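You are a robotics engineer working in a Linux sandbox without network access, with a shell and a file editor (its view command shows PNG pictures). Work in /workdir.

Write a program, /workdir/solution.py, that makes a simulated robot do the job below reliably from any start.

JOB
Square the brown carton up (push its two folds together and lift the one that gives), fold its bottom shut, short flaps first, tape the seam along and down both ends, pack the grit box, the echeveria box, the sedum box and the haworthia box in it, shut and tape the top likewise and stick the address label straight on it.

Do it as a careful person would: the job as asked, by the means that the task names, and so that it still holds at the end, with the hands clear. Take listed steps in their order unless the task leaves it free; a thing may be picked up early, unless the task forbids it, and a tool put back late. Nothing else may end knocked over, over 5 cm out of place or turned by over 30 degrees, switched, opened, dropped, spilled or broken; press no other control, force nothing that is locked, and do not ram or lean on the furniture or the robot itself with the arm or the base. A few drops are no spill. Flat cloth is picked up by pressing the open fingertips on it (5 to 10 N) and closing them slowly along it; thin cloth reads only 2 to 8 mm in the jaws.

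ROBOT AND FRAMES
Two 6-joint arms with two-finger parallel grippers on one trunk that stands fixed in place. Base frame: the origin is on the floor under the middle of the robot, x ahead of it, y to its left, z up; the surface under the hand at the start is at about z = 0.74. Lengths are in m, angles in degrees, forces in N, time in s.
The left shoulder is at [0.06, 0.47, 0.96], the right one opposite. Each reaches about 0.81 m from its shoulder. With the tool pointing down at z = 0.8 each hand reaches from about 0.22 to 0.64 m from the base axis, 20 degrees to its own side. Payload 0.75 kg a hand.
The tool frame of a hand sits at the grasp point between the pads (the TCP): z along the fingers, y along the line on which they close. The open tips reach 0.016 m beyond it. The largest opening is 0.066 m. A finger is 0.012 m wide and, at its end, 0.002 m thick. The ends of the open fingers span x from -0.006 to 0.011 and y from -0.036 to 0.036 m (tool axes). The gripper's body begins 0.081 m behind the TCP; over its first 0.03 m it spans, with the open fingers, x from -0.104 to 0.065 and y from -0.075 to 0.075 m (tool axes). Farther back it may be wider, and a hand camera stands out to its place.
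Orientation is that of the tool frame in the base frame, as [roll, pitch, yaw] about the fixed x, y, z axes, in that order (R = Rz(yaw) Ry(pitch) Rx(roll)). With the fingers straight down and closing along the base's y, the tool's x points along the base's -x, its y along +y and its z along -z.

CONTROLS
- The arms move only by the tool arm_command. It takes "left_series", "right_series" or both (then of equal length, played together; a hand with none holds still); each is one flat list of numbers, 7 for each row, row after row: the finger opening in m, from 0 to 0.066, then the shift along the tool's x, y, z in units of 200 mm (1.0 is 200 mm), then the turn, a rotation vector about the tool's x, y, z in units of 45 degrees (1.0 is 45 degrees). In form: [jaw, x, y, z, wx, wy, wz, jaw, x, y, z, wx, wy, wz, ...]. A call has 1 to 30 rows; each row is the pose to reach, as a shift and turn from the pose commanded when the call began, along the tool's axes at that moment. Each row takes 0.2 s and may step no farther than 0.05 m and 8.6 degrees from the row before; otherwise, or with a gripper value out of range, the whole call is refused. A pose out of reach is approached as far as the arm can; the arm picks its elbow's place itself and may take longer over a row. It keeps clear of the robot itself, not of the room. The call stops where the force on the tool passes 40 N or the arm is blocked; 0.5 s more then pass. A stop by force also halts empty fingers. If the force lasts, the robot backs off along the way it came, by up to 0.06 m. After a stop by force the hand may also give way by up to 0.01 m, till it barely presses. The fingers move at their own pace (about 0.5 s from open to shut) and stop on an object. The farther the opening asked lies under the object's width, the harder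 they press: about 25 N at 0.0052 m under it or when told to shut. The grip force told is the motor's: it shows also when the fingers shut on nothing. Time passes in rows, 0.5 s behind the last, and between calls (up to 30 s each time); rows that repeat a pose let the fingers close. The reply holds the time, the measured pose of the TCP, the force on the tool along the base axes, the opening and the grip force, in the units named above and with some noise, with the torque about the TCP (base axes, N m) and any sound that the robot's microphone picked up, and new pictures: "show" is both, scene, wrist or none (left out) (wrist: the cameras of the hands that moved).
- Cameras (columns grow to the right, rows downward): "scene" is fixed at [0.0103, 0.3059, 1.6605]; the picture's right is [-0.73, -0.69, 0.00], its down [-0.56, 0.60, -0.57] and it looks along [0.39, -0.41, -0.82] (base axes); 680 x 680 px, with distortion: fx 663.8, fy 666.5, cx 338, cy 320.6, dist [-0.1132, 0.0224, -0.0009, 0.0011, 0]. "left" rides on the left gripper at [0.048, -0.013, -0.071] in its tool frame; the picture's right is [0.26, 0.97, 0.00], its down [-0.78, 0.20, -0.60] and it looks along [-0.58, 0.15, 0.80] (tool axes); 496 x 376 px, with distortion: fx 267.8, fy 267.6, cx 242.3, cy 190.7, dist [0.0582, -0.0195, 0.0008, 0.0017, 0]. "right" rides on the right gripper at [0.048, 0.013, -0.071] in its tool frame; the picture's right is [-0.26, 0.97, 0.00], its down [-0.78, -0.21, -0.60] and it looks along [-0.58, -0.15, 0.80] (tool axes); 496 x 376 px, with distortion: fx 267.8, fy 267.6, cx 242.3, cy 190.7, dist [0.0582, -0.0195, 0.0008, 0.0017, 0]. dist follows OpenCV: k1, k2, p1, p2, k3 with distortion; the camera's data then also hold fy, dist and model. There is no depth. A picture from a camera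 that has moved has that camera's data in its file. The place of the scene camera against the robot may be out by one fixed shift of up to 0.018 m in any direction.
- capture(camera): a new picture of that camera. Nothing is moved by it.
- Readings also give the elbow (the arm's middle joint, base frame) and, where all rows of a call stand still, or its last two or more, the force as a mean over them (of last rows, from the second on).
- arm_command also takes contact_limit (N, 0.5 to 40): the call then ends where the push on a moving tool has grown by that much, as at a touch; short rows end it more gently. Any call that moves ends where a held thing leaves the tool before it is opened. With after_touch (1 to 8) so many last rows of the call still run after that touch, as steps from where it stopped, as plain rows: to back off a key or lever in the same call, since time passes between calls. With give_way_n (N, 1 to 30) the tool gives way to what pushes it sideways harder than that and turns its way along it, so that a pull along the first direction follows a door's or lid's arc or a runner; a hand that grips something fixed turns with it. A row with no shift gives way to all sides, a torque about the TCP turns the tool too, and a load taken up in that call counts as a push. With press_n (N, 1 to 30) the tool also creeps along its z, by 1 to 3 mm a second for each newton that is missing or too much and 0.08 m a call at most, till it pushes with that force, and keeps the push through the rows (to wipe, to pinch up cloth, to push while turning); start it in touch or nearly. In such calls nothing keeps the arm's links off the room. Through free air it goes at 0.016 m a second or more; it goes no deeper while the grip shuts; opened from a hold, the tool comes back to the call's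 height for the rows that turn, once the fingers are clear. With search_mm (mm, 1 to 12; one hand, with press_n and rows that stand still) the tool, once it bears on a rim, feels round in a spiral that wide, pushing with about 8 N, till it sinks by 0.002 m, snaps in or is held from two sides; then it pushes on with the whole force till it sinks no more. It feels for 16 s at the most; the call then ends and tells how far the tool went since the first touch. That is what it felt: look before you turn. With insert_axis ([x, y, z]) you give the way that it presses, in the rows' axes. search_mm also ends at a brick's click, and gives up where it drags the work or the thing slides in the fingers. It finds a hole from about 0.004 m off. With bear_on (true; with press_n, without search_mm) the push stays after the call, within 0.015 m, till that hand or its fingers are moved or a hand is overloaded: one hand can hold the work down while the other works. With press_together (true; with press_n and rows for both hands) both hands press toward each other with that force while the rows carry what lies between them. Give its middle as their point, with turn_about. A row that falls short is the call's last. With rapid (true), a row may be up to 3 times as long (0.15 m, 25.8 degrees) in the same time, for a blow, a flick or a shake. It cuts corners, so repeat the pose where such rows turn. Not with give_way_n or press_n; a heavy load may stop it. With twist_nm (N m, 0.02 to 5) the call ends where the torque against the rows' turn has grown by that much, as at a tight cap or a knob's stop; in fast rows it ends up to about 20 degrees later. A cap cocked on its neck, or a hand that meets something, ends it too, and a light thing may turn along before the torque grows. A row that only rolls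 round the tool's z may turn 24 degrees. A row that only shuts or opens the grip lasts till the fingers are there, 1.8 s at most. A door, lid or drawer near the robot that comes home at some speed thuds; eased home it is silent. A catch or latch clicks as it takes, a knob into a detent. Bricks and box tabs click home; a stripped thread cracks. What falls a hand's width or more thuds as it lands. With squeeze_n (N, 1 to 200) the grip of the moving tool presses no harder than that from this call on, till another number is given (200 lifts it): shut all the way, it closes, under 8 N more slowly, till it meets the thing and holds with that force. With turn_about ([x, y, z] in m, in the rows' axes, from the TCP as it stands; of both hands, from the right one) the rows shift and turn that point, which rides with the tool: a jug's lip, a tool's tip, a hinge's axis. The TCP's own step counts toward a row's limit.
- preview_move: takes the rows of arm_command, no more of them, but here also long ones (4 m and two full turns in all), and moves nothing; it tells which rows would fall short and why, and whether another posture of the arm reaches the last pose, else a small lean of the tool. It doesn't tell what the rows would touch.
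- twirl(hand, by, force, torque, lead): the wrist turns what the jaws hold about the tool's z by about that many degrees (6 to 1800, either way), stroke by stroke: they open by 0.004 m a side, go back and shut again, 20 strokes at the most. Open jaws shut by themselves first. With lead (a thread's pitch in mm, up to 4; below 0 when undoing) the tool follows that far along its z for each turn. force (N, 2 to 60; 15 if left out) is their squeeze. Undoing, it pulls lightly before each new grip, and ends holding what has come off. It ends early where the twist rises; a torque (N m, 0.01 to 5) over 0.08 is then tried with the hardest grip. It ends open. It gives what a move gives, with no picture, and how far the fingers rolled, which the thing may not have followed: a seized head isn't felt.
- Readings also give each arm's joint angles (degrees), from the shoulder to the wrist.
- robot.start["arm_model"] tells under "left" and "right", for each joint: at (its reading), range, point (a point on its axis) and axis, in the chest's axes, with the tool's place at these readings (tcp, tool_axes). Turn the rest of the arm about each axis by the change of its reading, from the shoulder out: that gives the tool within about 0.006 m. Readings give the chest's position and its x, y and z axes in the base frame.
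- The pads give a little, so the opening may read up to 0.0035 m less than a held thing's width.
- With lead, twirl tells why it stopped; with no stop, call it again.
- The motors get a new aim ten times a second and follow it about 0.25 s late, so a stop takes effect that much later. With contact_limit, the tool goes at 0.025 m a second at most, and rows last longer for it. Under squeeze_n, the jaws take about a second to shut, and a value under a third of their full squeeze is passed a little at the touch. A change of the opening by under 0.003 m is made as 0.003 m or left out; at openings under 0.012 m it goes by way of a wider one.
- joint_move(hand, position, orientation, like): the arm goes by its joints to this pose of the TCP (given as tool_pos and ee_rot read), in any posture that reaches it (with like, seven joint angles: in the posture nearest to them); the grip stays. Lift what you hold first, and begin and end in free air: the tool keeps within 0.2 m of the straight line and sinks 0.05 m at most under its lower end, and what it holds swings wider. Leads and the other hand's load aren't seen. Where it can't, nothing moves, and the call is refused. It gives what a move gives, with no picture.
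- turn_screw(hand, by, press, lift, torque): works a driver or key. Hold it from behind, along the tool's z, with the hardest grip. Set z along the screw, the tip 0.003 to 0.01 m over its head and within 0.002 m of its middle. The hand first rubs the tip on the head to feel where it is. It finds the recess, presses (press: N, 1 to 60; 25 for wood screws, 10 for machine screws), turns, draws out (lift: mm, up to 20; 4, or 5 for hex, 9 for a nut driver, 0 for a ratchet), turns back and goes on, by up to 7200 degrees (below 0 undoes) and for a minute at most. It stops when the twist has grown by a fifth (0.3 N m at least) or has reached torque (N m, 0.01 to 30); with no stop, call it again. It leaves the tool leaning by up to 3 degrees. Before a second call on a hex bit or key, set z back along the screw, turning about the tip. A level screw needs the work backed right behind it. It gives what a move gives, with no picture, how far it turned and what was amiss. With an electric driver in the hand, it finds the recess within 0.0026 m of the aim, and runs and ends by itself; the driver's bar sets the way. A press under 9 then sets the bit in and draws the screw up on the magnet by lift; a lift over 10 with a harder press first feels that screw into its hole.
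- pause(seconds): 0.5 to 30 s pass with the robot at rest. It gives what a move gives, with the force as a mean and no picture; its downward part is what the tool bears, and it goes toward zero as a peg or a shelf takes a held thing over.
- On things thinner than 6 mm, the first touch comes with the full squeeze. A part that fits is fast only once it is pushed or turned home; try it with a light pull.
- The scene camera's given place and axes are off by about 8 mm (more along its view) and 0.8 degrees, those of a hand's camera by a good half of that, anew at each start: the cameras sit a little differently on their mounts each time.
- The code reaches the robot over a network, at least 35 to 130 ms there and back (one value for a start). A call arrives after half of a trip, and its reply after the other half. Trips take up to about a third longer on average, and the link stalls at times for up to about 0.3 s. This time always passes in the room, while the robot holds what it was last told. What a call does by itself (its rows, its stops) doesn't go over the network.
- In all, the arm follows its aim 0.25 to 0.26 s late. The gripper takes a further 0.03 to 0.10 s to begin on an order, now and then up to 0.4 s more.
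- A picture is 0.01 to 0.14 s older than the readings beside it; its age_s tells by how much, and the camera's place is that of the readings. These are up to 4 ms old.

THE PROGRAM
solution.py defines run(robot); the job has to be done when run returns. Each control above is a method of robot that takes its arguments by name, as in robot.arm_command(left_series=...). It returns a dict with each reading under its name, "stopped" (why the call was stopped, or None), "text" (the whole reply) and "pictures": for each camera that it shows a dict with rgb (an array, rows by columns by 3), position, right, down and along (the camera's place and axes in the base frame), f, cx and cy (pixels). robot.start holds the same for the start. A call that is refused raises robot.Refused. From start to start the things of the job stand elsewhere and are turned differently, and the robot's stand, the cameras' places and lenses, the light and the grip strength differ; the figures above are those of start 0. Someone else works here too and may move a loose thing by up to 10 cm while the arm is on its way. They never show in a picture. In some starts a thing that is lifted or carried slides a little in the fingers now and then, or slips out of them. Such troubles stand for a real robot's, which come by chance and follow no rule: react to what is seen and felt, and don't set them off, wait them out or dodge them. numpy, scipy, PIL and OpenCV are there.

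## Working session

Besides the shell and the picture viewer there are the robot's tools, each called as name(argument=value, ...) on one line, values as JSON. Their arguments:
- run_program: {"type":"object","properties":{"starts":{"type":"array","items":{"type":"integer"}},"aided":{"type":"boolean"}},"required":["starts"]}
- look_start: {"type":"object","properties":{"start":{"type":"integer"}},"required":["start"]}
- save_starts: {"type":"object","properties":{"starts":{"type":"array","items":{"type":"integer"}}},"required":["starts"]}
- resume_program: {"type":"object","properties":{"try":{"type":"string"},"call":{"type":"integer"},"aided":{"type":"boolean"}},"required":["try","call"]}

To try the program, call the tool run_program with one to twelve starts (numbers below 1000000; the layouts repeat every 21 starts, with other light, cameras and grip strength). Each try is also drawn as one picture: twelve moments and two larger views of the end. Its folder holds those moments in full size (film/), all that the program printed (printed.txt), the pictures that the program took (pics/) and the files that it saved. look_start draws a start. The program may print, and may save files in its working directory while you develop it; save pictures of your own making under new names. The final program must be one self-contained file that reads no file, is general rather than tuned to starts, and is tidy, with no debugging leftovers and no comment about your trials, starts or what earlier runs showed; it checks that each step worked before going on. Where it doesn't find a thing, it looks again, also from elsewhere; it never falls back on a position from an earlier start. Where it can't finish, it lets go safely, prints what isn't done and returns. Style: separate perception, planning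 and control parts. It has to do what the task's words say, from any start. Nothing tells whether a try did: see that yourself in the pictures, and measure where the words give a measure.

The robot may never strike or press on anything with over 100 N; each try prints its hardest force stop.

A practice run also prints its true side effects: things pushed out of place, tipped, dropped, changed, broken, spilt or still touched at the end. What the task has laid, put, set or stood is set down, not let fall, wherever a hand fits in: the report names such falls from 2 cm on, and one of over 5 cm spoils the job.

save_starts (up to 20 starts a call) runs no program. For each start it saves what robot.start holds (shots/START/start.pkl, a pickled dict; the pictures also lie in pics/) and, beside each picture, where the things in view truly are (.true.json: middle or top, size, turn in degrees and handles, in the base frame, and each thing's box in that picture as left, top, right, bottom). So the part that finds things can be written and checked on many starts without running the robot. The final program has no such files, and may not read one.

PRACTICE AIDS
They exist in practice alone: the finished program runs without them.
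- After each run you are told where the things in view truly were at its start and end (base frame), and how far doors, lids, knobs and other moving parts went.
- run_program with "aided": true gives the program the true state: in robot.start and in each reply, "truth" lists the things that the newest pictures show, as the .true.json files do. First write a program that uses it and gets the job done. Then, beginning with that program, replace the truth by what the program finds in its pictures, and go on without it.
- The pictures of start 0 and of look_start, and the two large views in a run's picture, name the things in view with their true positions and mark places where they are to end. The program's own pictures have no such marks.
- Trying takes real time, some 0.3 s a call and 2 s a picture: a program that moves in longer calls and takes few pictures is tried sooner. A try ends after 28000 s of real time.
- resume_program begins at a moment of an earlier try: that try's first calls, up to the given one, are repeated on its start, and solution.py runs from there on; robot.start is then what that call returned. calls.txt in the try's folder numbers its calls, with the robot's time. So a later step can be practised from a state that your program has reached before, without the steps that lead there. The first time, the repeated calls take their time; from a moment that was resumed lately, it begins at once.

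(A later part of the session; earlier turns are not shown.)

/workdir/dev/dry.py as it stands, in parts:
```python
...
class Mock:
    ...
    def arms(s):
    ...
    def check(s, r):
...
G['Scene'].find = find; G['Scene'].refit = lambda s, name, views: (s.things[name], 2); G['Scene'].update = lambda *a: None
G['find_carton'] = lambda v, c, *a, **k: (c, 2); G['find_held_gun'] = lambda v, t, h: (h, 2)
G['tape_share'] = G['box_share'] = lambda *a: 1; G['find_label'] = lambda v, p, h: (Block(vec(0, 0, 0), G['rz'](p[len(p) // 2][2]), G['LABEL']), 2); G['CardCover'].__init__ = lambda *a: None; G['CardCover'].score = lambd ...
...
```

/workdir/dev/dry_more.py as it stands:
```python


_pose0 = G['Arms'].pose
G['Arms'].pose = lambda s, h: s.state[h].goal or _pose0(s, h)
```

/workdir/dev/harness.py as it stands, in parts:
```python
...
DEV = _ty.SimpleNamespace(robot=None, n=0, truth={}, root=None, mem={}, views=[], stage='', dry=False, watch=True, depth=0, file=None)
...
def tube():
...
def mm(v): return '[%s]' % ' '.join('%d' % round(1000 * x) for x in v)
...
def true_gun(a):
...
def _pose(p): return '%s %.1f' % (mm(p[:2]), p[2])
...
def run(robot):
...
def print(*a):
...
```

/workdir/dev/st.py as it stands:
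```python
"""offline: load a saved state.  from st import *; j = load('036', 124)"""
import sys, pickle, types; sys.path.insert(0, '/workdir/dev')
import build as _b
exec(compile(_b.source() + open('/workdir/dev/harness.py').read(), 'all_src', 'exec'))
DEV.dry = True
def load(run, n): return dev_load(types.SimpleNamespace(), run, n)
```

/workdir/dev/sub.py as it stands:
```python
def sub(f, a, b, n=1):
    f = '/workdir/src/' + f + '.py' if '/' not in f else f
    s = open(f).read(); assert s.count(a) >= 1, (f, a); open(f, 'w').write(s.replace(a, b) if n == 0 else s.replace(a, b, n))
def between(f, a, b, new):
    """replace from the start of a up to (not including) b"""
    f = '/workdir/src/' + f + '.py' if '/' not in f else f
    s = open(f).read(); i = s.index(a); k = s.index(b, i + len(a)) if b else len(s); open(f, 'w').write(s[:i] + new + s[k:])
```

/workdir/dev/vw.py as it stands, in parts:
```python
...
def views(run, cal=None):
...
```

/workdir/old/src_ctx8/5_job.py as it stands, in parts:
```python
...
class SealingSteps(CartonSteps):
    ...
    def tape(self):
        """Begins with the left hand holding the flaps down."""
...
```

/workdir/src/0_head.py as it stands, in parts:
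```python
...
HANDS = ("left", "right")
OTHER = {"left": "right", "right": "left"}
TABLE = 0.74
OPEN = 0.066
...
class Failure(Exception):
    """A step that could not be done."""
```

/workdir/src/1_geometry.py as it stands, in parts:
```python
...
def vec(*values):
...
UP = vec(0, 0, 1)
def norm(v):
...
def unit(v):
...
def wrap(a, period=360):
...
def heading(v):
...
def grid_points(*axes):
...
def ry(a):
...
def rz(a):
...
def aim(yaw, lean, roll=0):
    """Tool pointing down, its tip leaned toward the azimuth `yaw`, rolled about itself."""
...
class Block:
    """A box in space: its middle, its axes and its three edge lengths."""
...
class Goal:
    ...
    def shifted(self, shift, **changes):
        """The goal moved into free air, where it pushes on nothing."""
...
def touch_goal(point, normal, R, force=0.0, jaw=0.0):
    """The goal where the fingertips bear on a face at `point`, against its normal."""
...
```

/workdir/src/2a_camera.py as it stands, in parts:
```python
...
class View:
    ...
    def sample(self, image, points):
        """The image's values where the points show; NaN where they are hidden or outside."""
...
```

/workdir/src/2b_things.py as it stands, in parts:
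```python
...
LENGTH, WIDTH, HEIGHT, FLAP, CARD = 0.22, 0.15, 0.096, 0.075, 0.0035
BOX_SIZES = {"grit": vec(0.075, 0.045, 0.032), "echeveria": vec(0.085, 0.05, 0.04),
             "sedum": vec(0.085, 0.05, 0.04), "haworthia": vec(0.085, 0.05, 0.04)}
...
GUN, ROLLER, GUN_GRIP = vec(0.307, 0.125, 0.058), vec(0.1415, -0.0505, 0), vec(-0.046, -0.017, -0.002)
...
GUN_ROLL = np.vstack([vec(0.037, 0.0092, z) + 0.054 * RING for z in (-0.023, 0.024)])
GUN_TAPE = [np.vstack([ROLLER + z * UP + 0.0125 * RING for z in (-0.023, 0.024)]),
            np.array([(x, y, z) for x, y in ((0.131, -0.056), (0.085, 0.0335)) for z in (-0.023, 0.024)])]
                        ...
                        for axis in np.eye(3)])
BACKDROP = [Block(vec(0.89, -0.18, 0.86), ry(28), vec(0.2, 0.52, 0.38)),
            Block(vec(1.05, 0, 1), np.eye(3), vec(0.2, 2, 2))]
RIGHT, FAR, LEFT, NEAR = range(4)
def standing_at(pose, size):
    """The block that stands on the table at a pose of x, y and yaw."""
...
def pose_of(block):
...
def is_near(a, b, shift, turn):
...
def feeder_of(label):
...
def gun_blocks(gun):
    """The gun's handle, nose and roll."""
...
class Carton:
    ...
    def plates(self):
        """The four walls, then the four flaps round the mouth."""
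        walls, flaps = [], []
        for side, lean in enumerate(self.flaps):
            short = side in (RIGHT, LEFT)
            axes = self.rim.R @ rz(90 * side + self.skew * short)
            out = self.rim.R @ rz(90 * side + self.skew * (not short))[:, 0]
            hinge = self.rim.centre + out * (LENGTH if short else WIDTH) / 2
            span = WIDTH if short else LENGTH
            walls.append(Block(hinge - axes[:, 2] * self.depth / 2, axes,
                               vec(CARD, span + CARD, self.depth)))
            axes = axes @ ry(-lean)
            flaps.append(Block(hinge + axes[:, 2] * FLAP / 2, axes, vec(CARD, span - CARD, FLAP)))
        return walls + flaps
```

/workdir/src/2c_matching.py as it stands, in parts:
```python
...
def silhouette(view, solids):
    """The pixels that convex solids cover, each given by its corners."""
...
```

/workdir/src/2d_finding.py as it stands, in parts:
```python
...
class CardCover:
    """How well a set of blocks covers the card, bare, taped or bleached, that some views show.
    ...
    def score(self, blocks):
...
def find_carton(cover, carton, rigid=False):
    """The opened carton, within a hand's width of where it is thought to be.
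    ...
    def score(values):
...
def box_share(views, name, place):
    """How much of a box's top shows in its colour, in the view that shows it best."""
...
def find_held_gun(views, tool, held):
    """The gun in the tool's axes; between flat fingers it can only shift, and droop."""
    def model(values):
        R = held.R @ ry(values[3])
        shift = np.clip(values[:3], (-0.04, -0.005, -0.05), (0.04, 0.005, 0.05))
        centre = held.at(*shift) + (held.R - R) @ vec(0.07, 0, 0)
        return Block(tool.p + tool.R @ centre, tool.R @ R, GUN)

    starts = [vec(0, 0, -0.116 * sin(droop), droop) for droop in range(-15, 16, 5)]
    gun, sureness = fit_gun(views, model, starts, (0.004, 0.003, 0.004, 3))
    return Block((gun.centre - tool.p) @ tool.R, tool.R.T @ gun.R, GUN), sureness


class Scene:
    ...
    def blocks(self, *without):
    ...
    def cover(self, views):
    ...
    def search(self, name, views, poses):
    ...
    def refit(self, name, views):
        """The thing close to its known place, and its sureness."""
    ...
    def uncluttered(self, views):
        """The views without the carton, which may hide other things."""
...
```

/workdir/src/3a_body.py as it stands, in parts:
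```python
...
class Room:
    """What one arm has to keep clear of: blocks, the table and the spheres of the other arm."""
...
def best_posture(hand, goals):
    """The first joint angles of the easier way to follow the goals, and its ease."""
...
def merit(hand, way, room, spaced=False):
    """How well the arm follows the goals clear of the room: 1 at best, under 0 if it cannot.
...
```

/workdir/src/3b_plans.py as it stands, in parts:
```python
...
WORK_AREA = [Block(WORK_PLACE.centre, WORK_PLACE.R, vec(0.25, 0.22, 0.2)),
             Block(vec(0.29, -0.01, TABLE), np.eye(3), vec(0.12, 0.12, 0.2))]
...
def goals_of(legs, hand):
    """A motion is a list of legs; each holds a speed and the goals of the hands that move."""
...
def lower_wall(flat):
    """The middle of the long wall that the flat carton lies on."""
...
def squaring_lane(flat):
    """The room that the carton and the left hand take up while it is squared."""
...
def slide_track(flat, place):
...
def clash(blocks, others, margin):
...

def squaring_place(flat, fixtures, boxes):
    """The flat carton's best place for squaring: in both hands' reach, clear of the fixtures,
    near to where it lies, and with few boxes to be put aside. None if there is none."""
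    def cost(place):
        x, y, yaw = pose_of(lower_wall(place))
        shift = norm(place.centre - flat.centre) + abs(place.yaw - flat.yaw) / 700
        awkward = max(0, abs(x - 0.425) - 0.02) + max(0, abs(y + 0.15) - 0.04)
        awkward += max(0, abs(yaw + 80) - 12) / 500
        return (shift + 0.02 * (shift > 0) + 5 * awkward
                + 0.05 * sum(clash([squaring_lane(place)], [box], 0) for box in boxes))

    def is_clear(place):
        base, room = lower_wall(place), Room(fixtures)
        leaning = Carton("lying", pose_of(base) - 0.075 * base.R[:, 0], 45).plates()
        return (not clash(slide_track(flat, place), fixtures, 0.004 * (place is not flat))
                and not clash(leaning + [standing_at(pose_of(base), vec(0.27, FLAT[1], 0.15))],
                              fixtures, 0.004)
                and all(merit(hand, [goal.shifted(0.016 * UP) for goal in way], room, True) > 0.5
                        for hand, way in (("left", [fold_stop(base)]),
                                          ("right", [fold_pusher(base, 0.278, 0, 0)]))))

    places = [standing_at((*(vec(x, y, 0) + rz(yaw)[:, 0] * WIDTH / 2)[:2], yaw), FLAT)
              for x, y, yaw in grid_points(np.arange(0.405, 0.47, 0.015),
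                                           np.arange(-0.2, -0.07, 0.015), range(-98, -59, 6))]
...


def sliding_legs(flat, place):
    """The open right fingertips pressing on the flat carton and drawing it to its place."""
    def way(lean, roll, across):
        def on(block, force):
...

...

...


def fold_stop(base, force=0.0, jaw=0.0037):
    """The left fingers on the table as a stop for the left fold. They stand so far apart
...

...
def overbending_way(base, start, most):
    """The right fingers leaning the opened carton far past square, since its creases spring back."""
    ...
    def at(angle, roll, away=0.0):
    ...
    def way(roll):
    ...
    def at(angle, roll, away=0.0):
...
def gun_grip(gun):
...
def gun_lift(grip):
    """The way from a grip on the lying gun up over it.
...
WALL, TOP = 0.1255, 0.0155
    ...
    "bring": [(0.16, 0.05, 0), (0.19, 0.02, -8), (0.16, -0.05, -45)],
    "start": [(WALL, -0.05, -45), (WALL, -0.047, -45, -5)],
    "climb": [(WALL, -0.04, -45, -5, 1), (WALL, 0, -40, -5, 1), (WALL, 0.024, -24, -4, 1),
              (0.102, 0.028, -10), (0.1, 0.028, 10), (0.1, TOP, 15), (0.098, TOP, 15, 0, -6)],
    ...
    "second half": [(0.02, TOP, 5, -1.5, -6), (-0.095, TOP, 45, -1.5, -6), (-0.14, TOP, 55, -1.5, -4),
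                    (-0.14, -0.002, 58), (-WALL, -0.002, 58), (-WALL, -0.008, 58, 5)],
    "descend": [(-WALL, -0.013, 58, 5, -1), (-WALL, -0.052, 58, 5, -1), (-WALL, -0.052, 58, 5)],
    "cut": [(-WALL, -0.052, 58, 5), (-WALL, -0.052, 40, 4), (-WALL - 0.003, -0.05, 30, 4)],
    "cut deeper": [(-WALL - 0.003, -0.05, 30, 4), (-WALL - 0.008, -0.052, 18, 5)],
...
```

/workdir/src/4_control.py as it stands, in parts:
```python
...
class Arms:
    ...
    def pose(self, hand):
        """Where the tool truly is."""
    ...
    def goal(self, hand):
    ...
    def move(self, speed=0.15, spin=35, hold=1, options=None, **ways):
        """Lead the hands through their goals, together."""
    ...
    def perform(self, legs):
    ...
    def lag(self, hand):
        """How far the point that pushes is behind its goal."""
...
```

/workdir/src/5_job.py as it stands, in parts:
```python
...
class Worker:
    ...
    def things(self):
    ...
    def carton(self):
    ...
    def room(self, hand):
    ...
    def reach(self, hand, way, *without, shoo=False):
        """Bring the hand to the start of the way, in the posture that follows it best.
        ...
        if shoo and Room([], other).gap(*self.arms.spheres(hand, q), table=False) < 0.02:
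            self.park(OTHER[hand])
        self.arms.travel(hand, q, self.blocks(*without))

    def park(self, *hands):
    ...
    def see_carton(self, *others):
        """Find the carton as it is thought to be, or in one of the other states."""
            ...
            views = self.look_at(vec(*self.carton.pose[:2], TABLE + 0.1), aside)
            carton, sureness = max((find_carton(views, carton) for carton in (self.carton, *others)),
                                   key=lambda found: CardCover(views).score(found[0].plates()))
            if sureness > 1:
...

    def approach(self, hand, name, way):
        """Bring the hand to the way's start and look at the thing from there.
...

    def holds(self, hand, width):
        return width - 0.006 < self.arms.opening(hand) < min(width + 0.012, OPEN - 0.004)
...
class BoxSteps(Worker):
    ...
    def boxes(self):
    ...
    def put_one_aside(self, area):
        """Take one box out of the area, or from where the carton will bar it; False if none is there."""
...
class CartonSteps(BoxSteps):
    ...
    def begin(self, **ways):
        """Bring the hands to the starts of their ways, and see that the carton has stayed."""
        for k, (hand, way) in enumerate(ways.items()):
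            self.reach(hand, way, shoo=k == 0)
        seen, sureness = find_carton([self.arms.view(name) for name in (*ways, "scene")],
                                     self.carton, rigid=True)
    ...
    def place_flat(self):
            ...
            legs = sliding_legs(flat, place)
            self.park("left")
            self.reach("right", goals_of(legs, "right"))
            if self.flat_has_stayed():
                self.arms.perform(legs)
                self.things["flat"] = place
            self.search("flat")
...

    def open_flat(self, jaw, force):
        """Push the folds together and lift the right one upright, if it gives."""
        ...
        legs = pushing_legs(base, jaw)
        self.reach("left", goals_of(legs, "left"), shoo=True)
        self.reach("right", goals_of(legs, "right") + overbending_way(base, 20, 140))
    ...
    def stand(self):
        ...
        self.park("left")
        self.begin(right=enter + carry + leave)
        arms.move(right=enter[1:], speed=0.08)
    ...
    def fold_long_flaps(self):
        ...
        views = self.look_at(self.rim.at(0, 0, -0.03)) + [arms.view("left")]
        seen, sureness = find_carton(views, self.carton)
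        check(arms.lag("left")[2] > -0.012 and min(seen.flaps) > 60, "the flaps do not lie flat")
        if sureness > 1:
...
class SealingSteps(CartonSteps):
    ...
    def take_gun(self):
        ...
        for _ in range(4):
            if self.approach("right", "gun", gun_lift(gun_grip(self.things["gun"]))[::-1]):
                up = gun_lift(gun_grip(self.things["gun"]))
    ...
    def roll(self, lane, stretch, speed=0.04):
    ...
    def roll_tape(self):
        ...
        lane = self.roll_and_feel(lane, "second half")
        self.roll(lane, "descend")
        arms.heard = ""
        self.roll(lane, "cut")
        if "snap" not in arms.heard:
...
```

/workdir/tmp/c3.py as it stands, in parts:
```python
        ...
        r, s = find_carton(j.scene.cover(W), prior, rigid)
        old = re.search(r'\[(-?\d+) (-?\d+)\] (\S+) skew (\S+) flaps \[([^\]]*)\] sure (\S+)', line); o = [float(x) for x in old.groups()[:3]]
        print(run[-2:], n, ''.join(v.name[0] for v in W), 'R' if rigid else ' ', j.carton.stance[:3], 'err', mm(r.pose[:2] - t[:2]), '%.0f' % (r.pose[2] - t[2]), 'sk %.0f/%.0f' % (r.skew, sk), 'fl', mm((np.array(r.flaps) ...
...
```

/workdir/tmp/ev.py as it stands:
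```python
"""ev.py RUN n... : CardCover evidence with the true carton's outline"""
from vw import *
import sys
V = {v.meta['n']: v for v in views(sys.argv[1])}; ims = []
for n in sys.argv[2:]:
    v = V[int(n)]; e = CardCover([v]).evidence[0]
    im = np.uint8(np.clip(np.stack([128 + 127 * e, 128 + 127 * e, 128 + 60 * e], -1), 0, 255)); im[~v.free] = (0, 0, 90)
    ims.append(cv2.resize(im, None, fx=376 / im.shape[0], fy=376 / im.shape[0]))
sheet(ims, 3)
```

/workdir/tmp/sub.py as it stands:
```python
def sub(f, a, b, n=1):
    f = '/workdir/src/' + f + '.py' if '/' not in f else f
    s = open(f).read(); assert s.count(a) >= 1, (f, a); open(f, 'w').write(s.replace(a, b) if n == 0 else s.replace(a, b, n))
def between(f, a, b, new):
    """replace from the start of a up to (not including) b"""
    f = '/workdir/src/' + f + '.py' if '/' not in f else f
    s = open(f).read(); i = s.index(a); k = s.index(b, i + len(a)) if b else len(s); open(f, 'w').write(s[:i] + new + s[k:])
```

View /workdir/tmp/m.png

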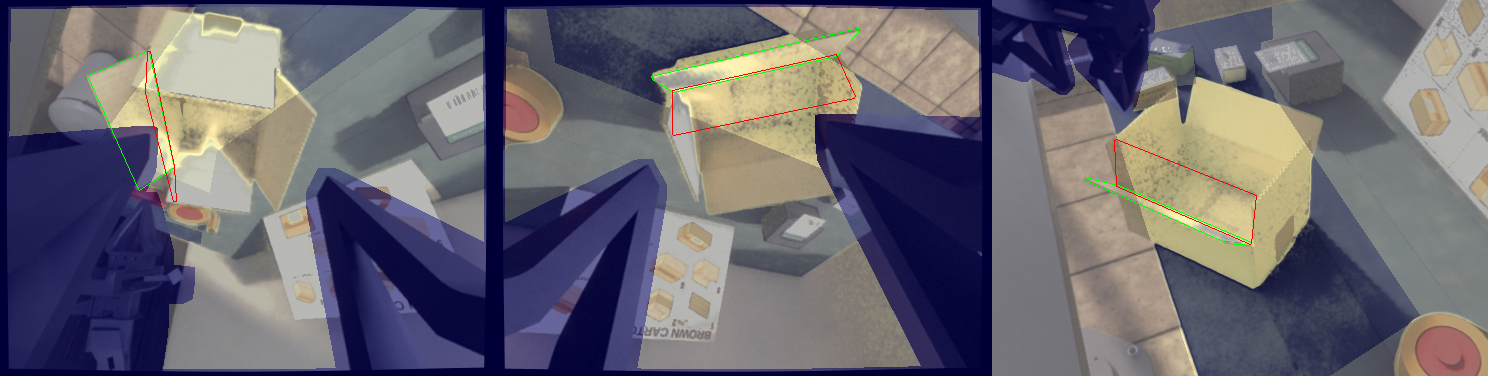

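```bash
cd /workdir && ./py - <<'E'
from sub import *
sub('2b_things', '''"""The four walls, then the four flaps round the mouth."""
        walls, flaps = [], []''', '''"""The walls, the flaps round the mouth, and the floor if there is one."""
        walls, flaps = [], []
        if self.stance == "upright":
            walls.append(standing_at(self.pose, vec(LENGTH, WIDTH, 2 * CARD)))''')
sub('2b_things', '''BACKDROP = [Block(vec(0.89, -0.18, 0.86), ry(28), vec(0.2, 0.52, 0.38)),
            Block(vec(1.05, 0, 1), np.eye(3), vec(0.2, 2, 2))]''', '''BACKDROP = [Block(vec(0.89, -0.18, 0.86), ry(28), vec(0.2, 0.52, 0.38)),
            Block(vec(1.05, 0, TABLE + 0.6), np.eye(3), vec(0.2, 2, 1.2))]''')
E
grep -n "plates()" src/*.py | grep -v "def plates" | cut -c1-140; cat >> tmp/c3.py <<'E'
E
python3 - <<'E'
s=open('/workdir/tmp/c3.py').read()
s=s[:s.index("        old = re.search")]+'''        cov = j.scene.cover(W); rel = [cov.score(replace(prior, pose=prior.pose + d).plates()) / cov.score(r.plates()) for d in ((0,0,0),(0.025,0,0),(-0.025,0,0),(0,0.025,0),(0,-0.025,0))] if rigid else []
        e = r.pose - t; fl = np.array(r.flaps) - F
        if rigid or np.abs(fl).max() > 12 or norm(e[:2]) > 0.006 or s < 1.3: print(run[-2:], n, ''.join(v.name[0] for v in W), 'R' if rigid else ' ', j.carton.stance[:3], 'err', mm(e[:2]), '%.0f' % e[2], 'sk %.0f/%.0f' % (r.skew, -sk), 'fl', mm(fl / 1000), '%.2f' % s, np.round(rel, 2))
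'''
open('/workdir/tmp/c3.py','w').write(s)
E
./py tmp/c3.py 072_start3 072_start8
```

```text
src/2d_finding.py:103:        return cover.score(shaped(values).plates()) - 6 * np.abs(values[4:] - carton.flaps).sum()
src/2d_finding.py:106:    centred = replace(carton, pose=np.zeros(3)).plates()
src/2d_finding.py:116:    return shaped(values), cover.sureness(shaped(values).plates())
src/2d_finding.py:199:            blocks += self.carton.plates()
src/2d_finding.py:238:        solids = [plate.corners() for plate in self.carton.plates()] if self.carton else []
src/3b_plans.py:81:        leaning = Carton("lying", pose_of(base) - 0.075 * base.R[:, 0], 45).plates()
src/5_job.py:123:                                   key=lambda found: CardCover(views).score(found[0].plates()))
src/5_job.py:219:        later = Carton("upright", pose_of(WORK_PLACE), 0, SPREAD_FLAPS).plates()
333 t3 334 rs R lyi err [-3 4] -0 sk 2/3 fl [0 0 4 -4] 2.07 [1.   0.92 0.93 0.93 0.88]
368 t3 369 lrs R bot err [-3 3] 1 sk -1/-0 fl [0 -4 0 0] 1.79 [1.   0.86 0.84 0.86 0.83]
395 t3 396 lrs R bot err [-4 2] 0 sk -1/-0 fl [-5 -4 -4 0] 1.97 [1.   0.77 0.77 0.81 0.77]
511 t3 512 lrs   bot err [-3 2] 0 sk 2/2 fl [-14 0 -5 0] 1.69 []
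529 t3 530 lrs   bot err [-3 2] 0 sk 2/2 fl [-14 0 -6 -2] 1.64 []
384 t8 385 rs R lyi err [1 4] 0 sk 4/3 fl [0 0 3 0] 1.87 [1.   0.92 0.91 0.93 0.92]
419 t8 420 lrs R bot err [2 2] 1 sk -1/-0 fl [-3 -3 0 -3] 1.50 [1.   0.92 0.91 0.88 0.87]
446 t8 447 lrs R bot err [1 2] 0 sk -1/-0 fl [-3 -3 -4 0] 1.77 [1.   0.85 0.86 0.9  0.86]
700 t8 701 rsl   bot err [3 3] 0 sk 2/2 fl [0 -28 -3 -2] 1.33 []
789 t8 790 lrs R bot err [1 3] 1 sk 2/2 fl [-9 0 -4 0] 1.23 [0.99 0.7  0.86 0.77 0.88]
832 t8 833 lrs R upr err [1 0] 1 sk -3/2 fl [-2 -4 1 3] 1.57 [1.   0.89 0.9  0.92 0.9 ]
882 t8 883 lrs R upr err [2 2] 1 sk -5/2 fl [-8 -8 -8 -8] 1.43 [0.99 0.9  0.85 0.88 0.92]
931 t8 932 lrs R upr err [1 1] 1 sk -6/2 fl [-8 -8 -8 -8] 1.44 [1.   0.9  0.87 0.9  0.91]
```

```bash
cd /workdir && ./py - <<'E'
from sub import *
between('2d_finding', 'def tape_share(', 'def box_share(', '''def tape_edges(views, rim, end, depths):
    """How clearly both edges of the tape show at places along the seam, or at these depths
    on an end wall, in the view that shows them best; NaN where none does."""
    across = np.linspace(-0.04, 0.04, 21)
    spots = (grid_points([end * (LENGTH + CARD) / 2], across, -vec(*depths)) if end else
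             grid_points(np.linspace(-0.095, 0.095, 12), across, [CARD]))
    spots = rim.centre + spots[np.argsort(spots[:, 1], kind="stable")].reshape(21, -1, 3) @ rim.R.T
    edges = np.full(spots.shape[1], math.nan)
    for view in views:
        if unit(view.p - spots[10, 0]) @ rim.way(end, 0, not end) > 0.2:
            colours = view.sample(view.colours, spots)
            steps = np.sqrt((colours[2:] - colours[:-2]) ** 2 @ vec(1, 1, 0.6))
            edges = np.fmax(edges, np.fmin(steps[:7].max(0), steps[-7:].max(0)))
    return edges


def tape_share(views, rim, end=0, depths=(0.018, 0.024, 0.03, 0.036)):
    """The share of those places that shows tape; None if too few of them show at all."""
    edges = tape_edges(views, rim, end, depths)
    shown = edges[np.isfinite(edges)]
    return float(np.mean(shown > 0.07)) if 2 * len(shown) >= len(edges) else None


''')
E
cat > tmp/tp.py <<'E'
from vw import *
import sys
for run in sys.argv[1:]:
  for v in views(run):
    if v.meta['tag'] not in ('seal', 'look_at') or not v.meta['stage'].startswith(('shut', 'turn', 'fold the short b')): continue
    DEV.truth = v.meta['truth']; c, K = tube()
    rim = Block(c + 0.048 * UP + vec(0.002, 0.002, 0), rz(wrap(heading(K[:, 0]) + 48, 180) - 48), np.zeros(3)); out = ''
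    for end in (-1, 0, 1):
        e = tape_edges([v], rim, end, (0.018, 0.024, 0.03, 0.036, 0.045, 0.07, 0.078, 0.085))
        if np.isfinite(e).any(): out += ' | %d: ' % end + ' '.join('%.0f' % (100 * x) if x == x else '-' for x in (e if end else e[::2]))
    if out: print(run[-1:], v.meta['n'], v.name[0], out)
E
./py tmp/tp.py 072_start3 072_start8 | cut -c1-120 | awk 'NR<14 || NR>19'
```

```text
0 3 380 l  | -1: 0 1 1 1 1 1 1 1 | 0: 2 2 40 8 10 3
0 3 386 r  | 0: - 10 14 2 6 4
0 3 387 s  | 0: - - - - 6 5
0 3 435 r  | 0: - - 5 3 2 2
0 3 436 s  | 0: - - - - 2 2
0 3 503 l  | -1: 20 22 22 22 22 2 1 1 | 0: 51 52 52 53 52 49
0 3 511 r  | 0: - 46 49 49 48 49
0 3 512 s  | 0: - - - - 53 52
0 3 516 r  | 0: 29 30 31 32 35 38 | 1: 21 21 21 23 22 2 3 2
0 3 526 l  | -1: 17 17 16 16 17 1 0 0 | 0: 49 53 52 52 50 49
0 3 529 r  | 0: - 45 47 49 46 47
0 3 530 s  | 0: - - - - 53 53
0 3 536 r  | 0: - - 48 45 46 43
0 8 431 l  | -1: 1 1 2 1 1 2 1 1 | 0: 3 4 18 21 19 4
0 8 437 r  | 0: - 4 14 10 26 13
0 8 438 s  | 0: 2 4 21 25 23 15 | 1: 2 2 2 2 2 2 4 3
0 8 486 r  | 0: - - 3 7 2 2
0 8 487 s  | 0: - 29 3 8 1 2 | 1: 1 3 3 2 2 3 2 2
0 8 554 l  | -1: 20 7 1 1 1 1 1 1 | 0: 41 41 40 39 38 43
0 8 561 r  | 0: - 30 28 27 27 29
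0 8 562 s  | 0: 14 5 5 14 21 30 | 1: 9 10 10 11 10 1 2 3
0 8 567 r  | 0: - 28 30 32 35 32 | 1: 20 20 19 19 19 3 6 5
0 8 577 l  | -1: 19 6 0 1 1 0 1 0 | 0: 43 42 41 39 40 40
0 8 580 r  | 0: - 29 30 29 28 32
0 8 581 s  | 0: 14 5 5 15 22 30 | 1: 10 10 8 10 8 2 2 3
0 8 587 r  | 0: - - 57 30 29 28
0 8 588 s  | 0: - - 21 15 21 28 | 1: 11 9 10 11 11 3 2 2
0 8 657 l  | -1: 18 19 20 21 20 1 0 0 | 0: 43 42 41 38 39 40
0 8 664 r  | 0: - 29 29 27 30 33
0 8 665 s  | 0: 13 3 6 16 22 28 | 1: 12 10 10 10 11 3 3 3
0 8 670 r  | 0: - 33 35 36 37 31 | 1: 17 20 20 21 19 4 4 4
0 8 680 l  | -1: 13 13 14 14 14 1 1 0 | 0: 42 43 41 38 37 39
0 8 683 r  | 0: - 28 28 27 27 30
0 8 684 s  | 0: 14 4 6 17 21 29 | 1: 11 11 12 12 10 2 3 3
0 8 688 l  | -1: 15 15 15 14 14 2 0 0 | 0: 36 36 30 33 34 34
0 8 691 r  | 0: 8 9 22 30 31 34
0 8 692 s  | 0: - 3 6 16 20 27 | 1: 13 9 10 11 11 3 3 2
0 8 699 r  | 0: - - 50 33 32 33
0 8 700 s  | 0: - - 24 18 23 27 | 1: 12 10 8 11 10 3 2 3
0 8 767 l  | -1: 17 17 17 18 18 1 0 1 | 0: 41 42 40 38 38 36
0 8 774 r  | 0: - 30 27 28 30 31
0 8 775 s  | 0: 13 3 8 18 26 31 | 1: 12 10 10 11 12 2 2 2
0 8 780 r  | 0: - 31 34 37 39 33 | 1: 20 19 22 19 20 5 4 2
0 8 812 l  | -1: 0 0 0 1 8 21 22 25 | 0: 1 3 3 7 8 6
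0 8 819 r  | 0: - 17 15 15 13 14
0 8 820 s  | 0: 9 22 14 8 7 9 | 1: 3 2 2 3 13 24 21 18
```

```bash
cd /workdir && ./py - <<'E'
from sub import *
between('2d_finding', 'def tape_edges(', 'def box_share(', '''def tape_share(views, rim, end=0, depths=(0.024, 0.032, 0.04, 0.046)):
    """The share of the seam, or of these depths on an end wall, where some view shows
    both edges of the tape. None if too little of it shows."""
    across = np.linspace(-0.04, 0.04, 21)
    spots = (grid_points([end * (LENGTH + CARD) / 2], across, -vec(*depths)) if end else
             grid_points(np.linspace(-0.095, 0.095, 12), across, [CARD]))
    spots = rim.centre + spots[np.argsort(spots[:, 1], kind="stable")].reshape(21, -1, 3) @ rim.R.T
    edges = np.full(spots.shape[1], math.nan)
    for view in views:
        if unit(view.p - spots[10, 0]) @ rim.way(end, 0, not end) > 0.2:
            colours = view.sample(view.colours, spots)
            steps = np.sqrt((colours[2:] - colours[:-2]) ** 2 @ vec(1, 1, 0.6))
            edges = np.fmax(edges, np.fmin(steps[:7].max(0), steps[-7:].max(0)))
    shown = edges[np.isfinite(edges)]
    return float(np.mean(shown > 0.075)) if 2 * len(shown) >= len(edges) else None


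''')
# sliding with both hands
between('3b_plans', 'def sliding_legs(', 'def fold_stop(', '''def sliding_ways(flat, place, room):
    """The open fingertips pressing on the flat carton and drawing it to its place.
    It takes both hands to turn it; the right one alone does where the left one has no room."""
    def way(along, across, turn, lean):
        def on(block, force, rise=0.0):
            return touch_goal(block.at(along, across, 0.002 + rise), UP, aim(block.yaw + turn, lean),
                              force, OPEN)

        return [on(flat, 0, 0.08), on(flat, 0, 0.015), on(flat, 0), on(flat, 8),
                on(place, 8), on(place, 0), on(place, 0, 0.08)]

    def best(hand, *choices):
        return max(((merit(hand, [goal.shifted(0.01 * UP) for goal in goals], room), goals)
                    for goals in itertools.starmap(way, itertools.product(*choices))),
                   key=lambda rated: rated[0])

    fit, left = best("left", (-0.12, -0.15), (0, -0.07), (20, 0, 45), (40, 25))
    right = best("right", (0.06, 0.03) if fit > 0 else (0.012,), (0, -0.035), (90,), (0, 10, 20))[1]
    return {"left": left, "right": right} if fit > 0 else {"right": right}


''')
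sub('3b_plans', 'def squaring_place(flat, fixtures, boxes):', 'def squaring_place(flat, fixtures, boxes, effort):')
sub('3b_plans', '''    near to where it lies, and with few boxes to be put aside. None if there is none."""''', '''    near to where it lies, and with few boxes to be put aside. None if there is none.
    Any shift at all has to be worth the `effort`, a length."""''')
sub('3b_plans', 'shift + 0.02 * (shift > 0)', 'shift + effort * (shift > 0)')
sub('3b_plans', '''(-WALL, -0.008, 58, 5)],
    "descend": [(-WALL, -0.013, 58, 5, -1), (-WALL, -0.052, 58, 5, -1), (-WALL, -0.052, 58, 5)],
    "cut": [(-WALL, -0.052, 58, 5), (-WALL, -0.052, 40, 4),''', '''(-WALL, -0.008, 58, 6)],
    "descend": [(-WALL, -0.013, 58, 7, -1), (-WALL, -0.052, 58, 8, -1), (-WALL, -0.052, 58, 8)],
    "cut": [(-WALL, -0.052, 58, 6), (-WALL, -0.052, 40, 4),''')
sub('3b_plans', '''(WALL, -0.047, -45, -5)],
    "climb": [(WALL, -0.04, -45, -5, 1), (WALL, 0, -40, -5, 1),''', '''(WALL, -0.047, -45, -6)],
    "climb": [(WALL, -0.04, -45, -6, 1), (WALL, 0, -40, -6, 1),''')
sub('5_job', '''        self.roll(lane, "descend")
        arms.heard = ""
''', '''        for deeper in (0, 0.005):
            arms.heard = ""
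            self.roll(replace(lane, centre=lane.at(deeper, 0, 0)), "descend", 0.025)
            if "rip" in arms.heard:
                break
''')
sub('5_job', '''            carton, sureness = max((find_carton(views, carton) for carton in (self.carton, *others)),
                                   key=lambda found: CardCover(views).score(found[0].plates()))''', '''            cover = self.scene.cover(views)
            carton, sureness = max((find_carton(cover, carton) for carton in (self.carton, *others)),
                                   key=lambda found: cover.score(found[0].plates()))''')
between('5_job', '    def approach(self, hand, name, way):', '    def holds(', '''    def arrive(self, ways):
        """Bring the hands to the starts of their ways, with an idle one out of the way."""
        for hand in HANDS:
            if hand not in ways:
                self.park(hand)
        for k, (hand, way) in enumerate(ways.items()):
            self.reach(hand, way, shoo=k == 0)

    def approach(self, name, **ways):
        """Bring the hands to their ways' starts and look at the thing from there.
        False if the thing is no longer where the ways were planned for."""
        self.arrive(ways)
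        planned, cameras = self.things[name], (*HANDS, "scene") if name == "flat" else ways
        seen, sureness = self.scene.refit(name, self.scene.uncluttered(map(self.arms.view, cameras)))
        if sureness > 1 and is_near(pose_of(seen), pose_of(planned), 0.012, 5 if name == "flat" else 10):
            self.things[name] = planned if name == "flat" else seen
            return True
        self.search(name)
        if not is_near(pose_of(self.things[name]), pose_of(planned), 0.008, 3 if name == "flat" else 6):
            return False
        self.arrive(ways)
        return True

''')
sub('5_job', '''        self.park(OTHER[hand])
        if not self.approach(hand, name, grasp.way(self.things[name])):''', '''        if not self.approach(name, **{hand: grasp.way(self.things[name])}):''')
sub('5_job', '''self.approach("right", "gun", gun_lift(gun_grip(self.things["gun"]))[::-1])''', '''self.approach("gun", right=gun_lift(gun_grip(self.things["gun"]))[::-1])''')
between('5_job', '        for k, (hand, way) in enumerate(ways.items()):\n            self.reach(hand, way, shoo=k == 0)\n        seen, sureness = find_carton', '    def open_flat(', '''        self.arrive(ways)
        planned = self.carton.pose
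        cover = self.scene.cover([self.arms.view(name) for name in (*ways, "scene")])
        seen, sureness = find_carton(cover, self.carton, rigid=True)
        if sureness < 1 or not is_near(seen.pose, planned, 0.012, 5):
            self.see_carton()
            check(is_near(self.carton.pose, planned, 0.008, 4), "the carton has moved")
            self.arrive(ways)

    def place_flat(self):
        """Clear the table's middle and draw the flat carton there."""
        effort = 0.02
        for _ in range(12):
            flat = self.things["flat"]
            place = squaring_place(flat, gun_blocks(self.things["gun"]) + [feeder_of(self.things["label"])],
                                   [self.things[name] for name in self.boxes()], effort)
            if place is None:
                break
            if self.put_one_aside([squaring_lane(place), *slide_track(flat, place), *WORK_AREA]):
                continue
            if place is flat:
                return
            ways = sliding_ways(flat, place, Room(self.blocks("flat")))
            if self.approach("flat", **ways):
                for part, speed in ((slice(2), 0.1), (slice(2, 6), 0.03), (slice(6, 7), 0.1)):
                    self.arms.move(**{hand: way[part] for hand, way in ways.items()}, speed=speed, spin=12)
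                self.things["flat"], effort = place, 2 * effort
                self.search("flat")
        raise Failure("there is no room to square the carton")

''')
between('5_job', '        self.reach("left", goals_of(legs, "left"), shoo=True)', '        arms.perform(legs)\n        tips', '''        if not self.approach("flat", left=goals_of(legs, "left"),
                             right=goals_of(legs, "right") + overbending_way(base, 20, 140)):
            return
''')
sub('5_job', '''        self.park("left")
        self.begin(right=enter + carry + leave)''', '''        self.begin(right=enter + carry + leave)''')
sub('5_job', '''find_carton(views, self.carton)
        check(arms.lag("left")[2] > -0.012 and min(seen.flaps) > 60''', '''find_carton(self.scene.cover(views), self.carton)
        check(arms.lag("left")[2] > -0.012 and min(seen.flaps) > 45''')
E
./py - <<'E'
from vw import *
# colours of the held gun's tape in the pictures
for run, ns in (('072_start3', (455, 486)), ('072_start8', (506, 537, 607))):
    V = {v.meta['n']: v for v in views(run)}
    for n in ns:
        v = V[n]; j = load(run + '/', n); DEV.truth = V[n + 1].meta['truth']; b, _ = true_gun(j.arms); P = j.arms.pose('right')
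        g = Block(P.p + P.R @ b.centre, P.R @ b.R, GUN); m = silhouette(v, [g.centre + p @ g.R.T for p in (GUN_ROLL, *GUN_TAPE)]) & v.free
        m = cv2.erode(m, np.ones((5, 5))); c = v.colours[m > 0]
        print(run, n, v.name, len(c), np.percentile(c, (10, 30, 50, 70, 90), axis=0).T.round(2).tolist() if len(c) else '')
E
```

```text
455 072_start3 455 left 4622 [[0.11, 0.15, 0.24, 0.4, 0.5], [-1.02, -0.93, -0.74, -0.61, -0.54], [4.25, 5.01, 5.22, 5.32, 5.37]]
486 072_start3 486 left 0 
506 072_start8 506 left 4862 [[0.07, 0.11, 0.19, 0.35, 0.54], [-1.06, -0.81, -0.58, -0.45, -0.41], [4.35, 5.07, 5.27, 5.38, 5.42]]
537 072_start8 537 left 0 
607 072_start8 607 left 4870 [[0.01, 0.05, 0.13, 0.31, 0.54], [-1.05, -0.71, -0.46, -0.34, -0.3], [4.4, 5.12, 5.33, 5.45, 5.48]]
```

```bash
cd /workdir && ./py - <<'E'
from sub import *
sub('2d_finding', '''    """The gun in the tool's axes; between flat fingers it can only shift, and droop."""''', '''    """The gun in the tool's axes; between flat fingers it can only shift, and droop.
    Since it is known to be there, a third of the usual likeness will do."""''')
sub('2d_finding', 'tool.R.T @ gun.R, GUN), sureness', 'tool.R.T @ gun.R, GUN), 3 * sureness')
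E
sed -i "s/^G\['find_carton'\] = lambda v, c/G['Scene'].uncluttered = lambda s, v: list(v); G['find_carton'] = lambda v, c/" dev/dry.py; for l in 0 8 19; do ./go $l 3; done; cat > tmp/sl.py <<'E'
from st import *
TH = pickle.load(open('/workdir/tmp/gauged.pkl', 'rb'))
for k in sorted(TH):
    T = {n: Block(*b) for n, b in TH[k].items()}; flat = T['flat']; boxes = [T[n] for n in BOX_SIZES]
    fix = gun_blocks(T['gun']) + [feeder_of(T['label'])]
    p = squaring_place(flat, fix, boxes, 0.02); q = squaring_place(flat, fix, boxes, 10)
    out = ''
    if p is not flat:
        area = [squaring_lane(p), *slide_track(flat, p), *WORK_AREA]
        w = sliding_ways(flat, p, Room(fix + [b for b in boxes if not clash(area, [b], 0.005)]))
        out = '-> %s %s %s' % (_pose(pose_of(lower_wall(p))), {h: round(best_posture(h, w[h])[1]) for h in w}, 'feasible as is' if q is flat else 'must')
    print(k, _pose(pose_of(lower_wall(flat))), out)
E
sed -i 's/^from st import \*/from st import *\nfrom st import _pose/' tmp/sl.py; ./py tmp/sl.py
```

```text
747 ALL DONE
747 end at call 747 real 17 s
dry run ok, calls up to 747
762 ALL DONE
762 end at call 762 real 19 s
dry run ok, calls up to 762
765 ALL DONE
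765 end at call 765 real 18 s
dry run ok, calls up to 765
0 0 [412 -147] -57.8 -> [420 -140] -68.0 {'left': 9, 'right': 25} feasible as is
0 3 [445 -93] -64.7 -> [435 -125] -92.0 {'left': 9, 'right': 18} feasible as is
0 5 [479 -108] -89.8 -> [435 -125] -68.0 {'left': 10, 'right': 24} must
0 8 [481 -102] -89.5 -> [435 -110] -86.0 {'left': 11, 'right': 23} must
0 13 [431 -159] -90.4 -> [420 -155] -86.0 {'left': 10, 'right': 33} must
0 19 [477 -154] -89.9 -> [435 -155] -86.0 {'left': 12, 'right': 27} must
0 20 [469 -148] -99.6 -> [420 -185] -86.0 {'left': 8, 'right': 31} must
```

```bash
cd /workdir
./go 5 1
```

```text
dry run ok, calls up to 746
```

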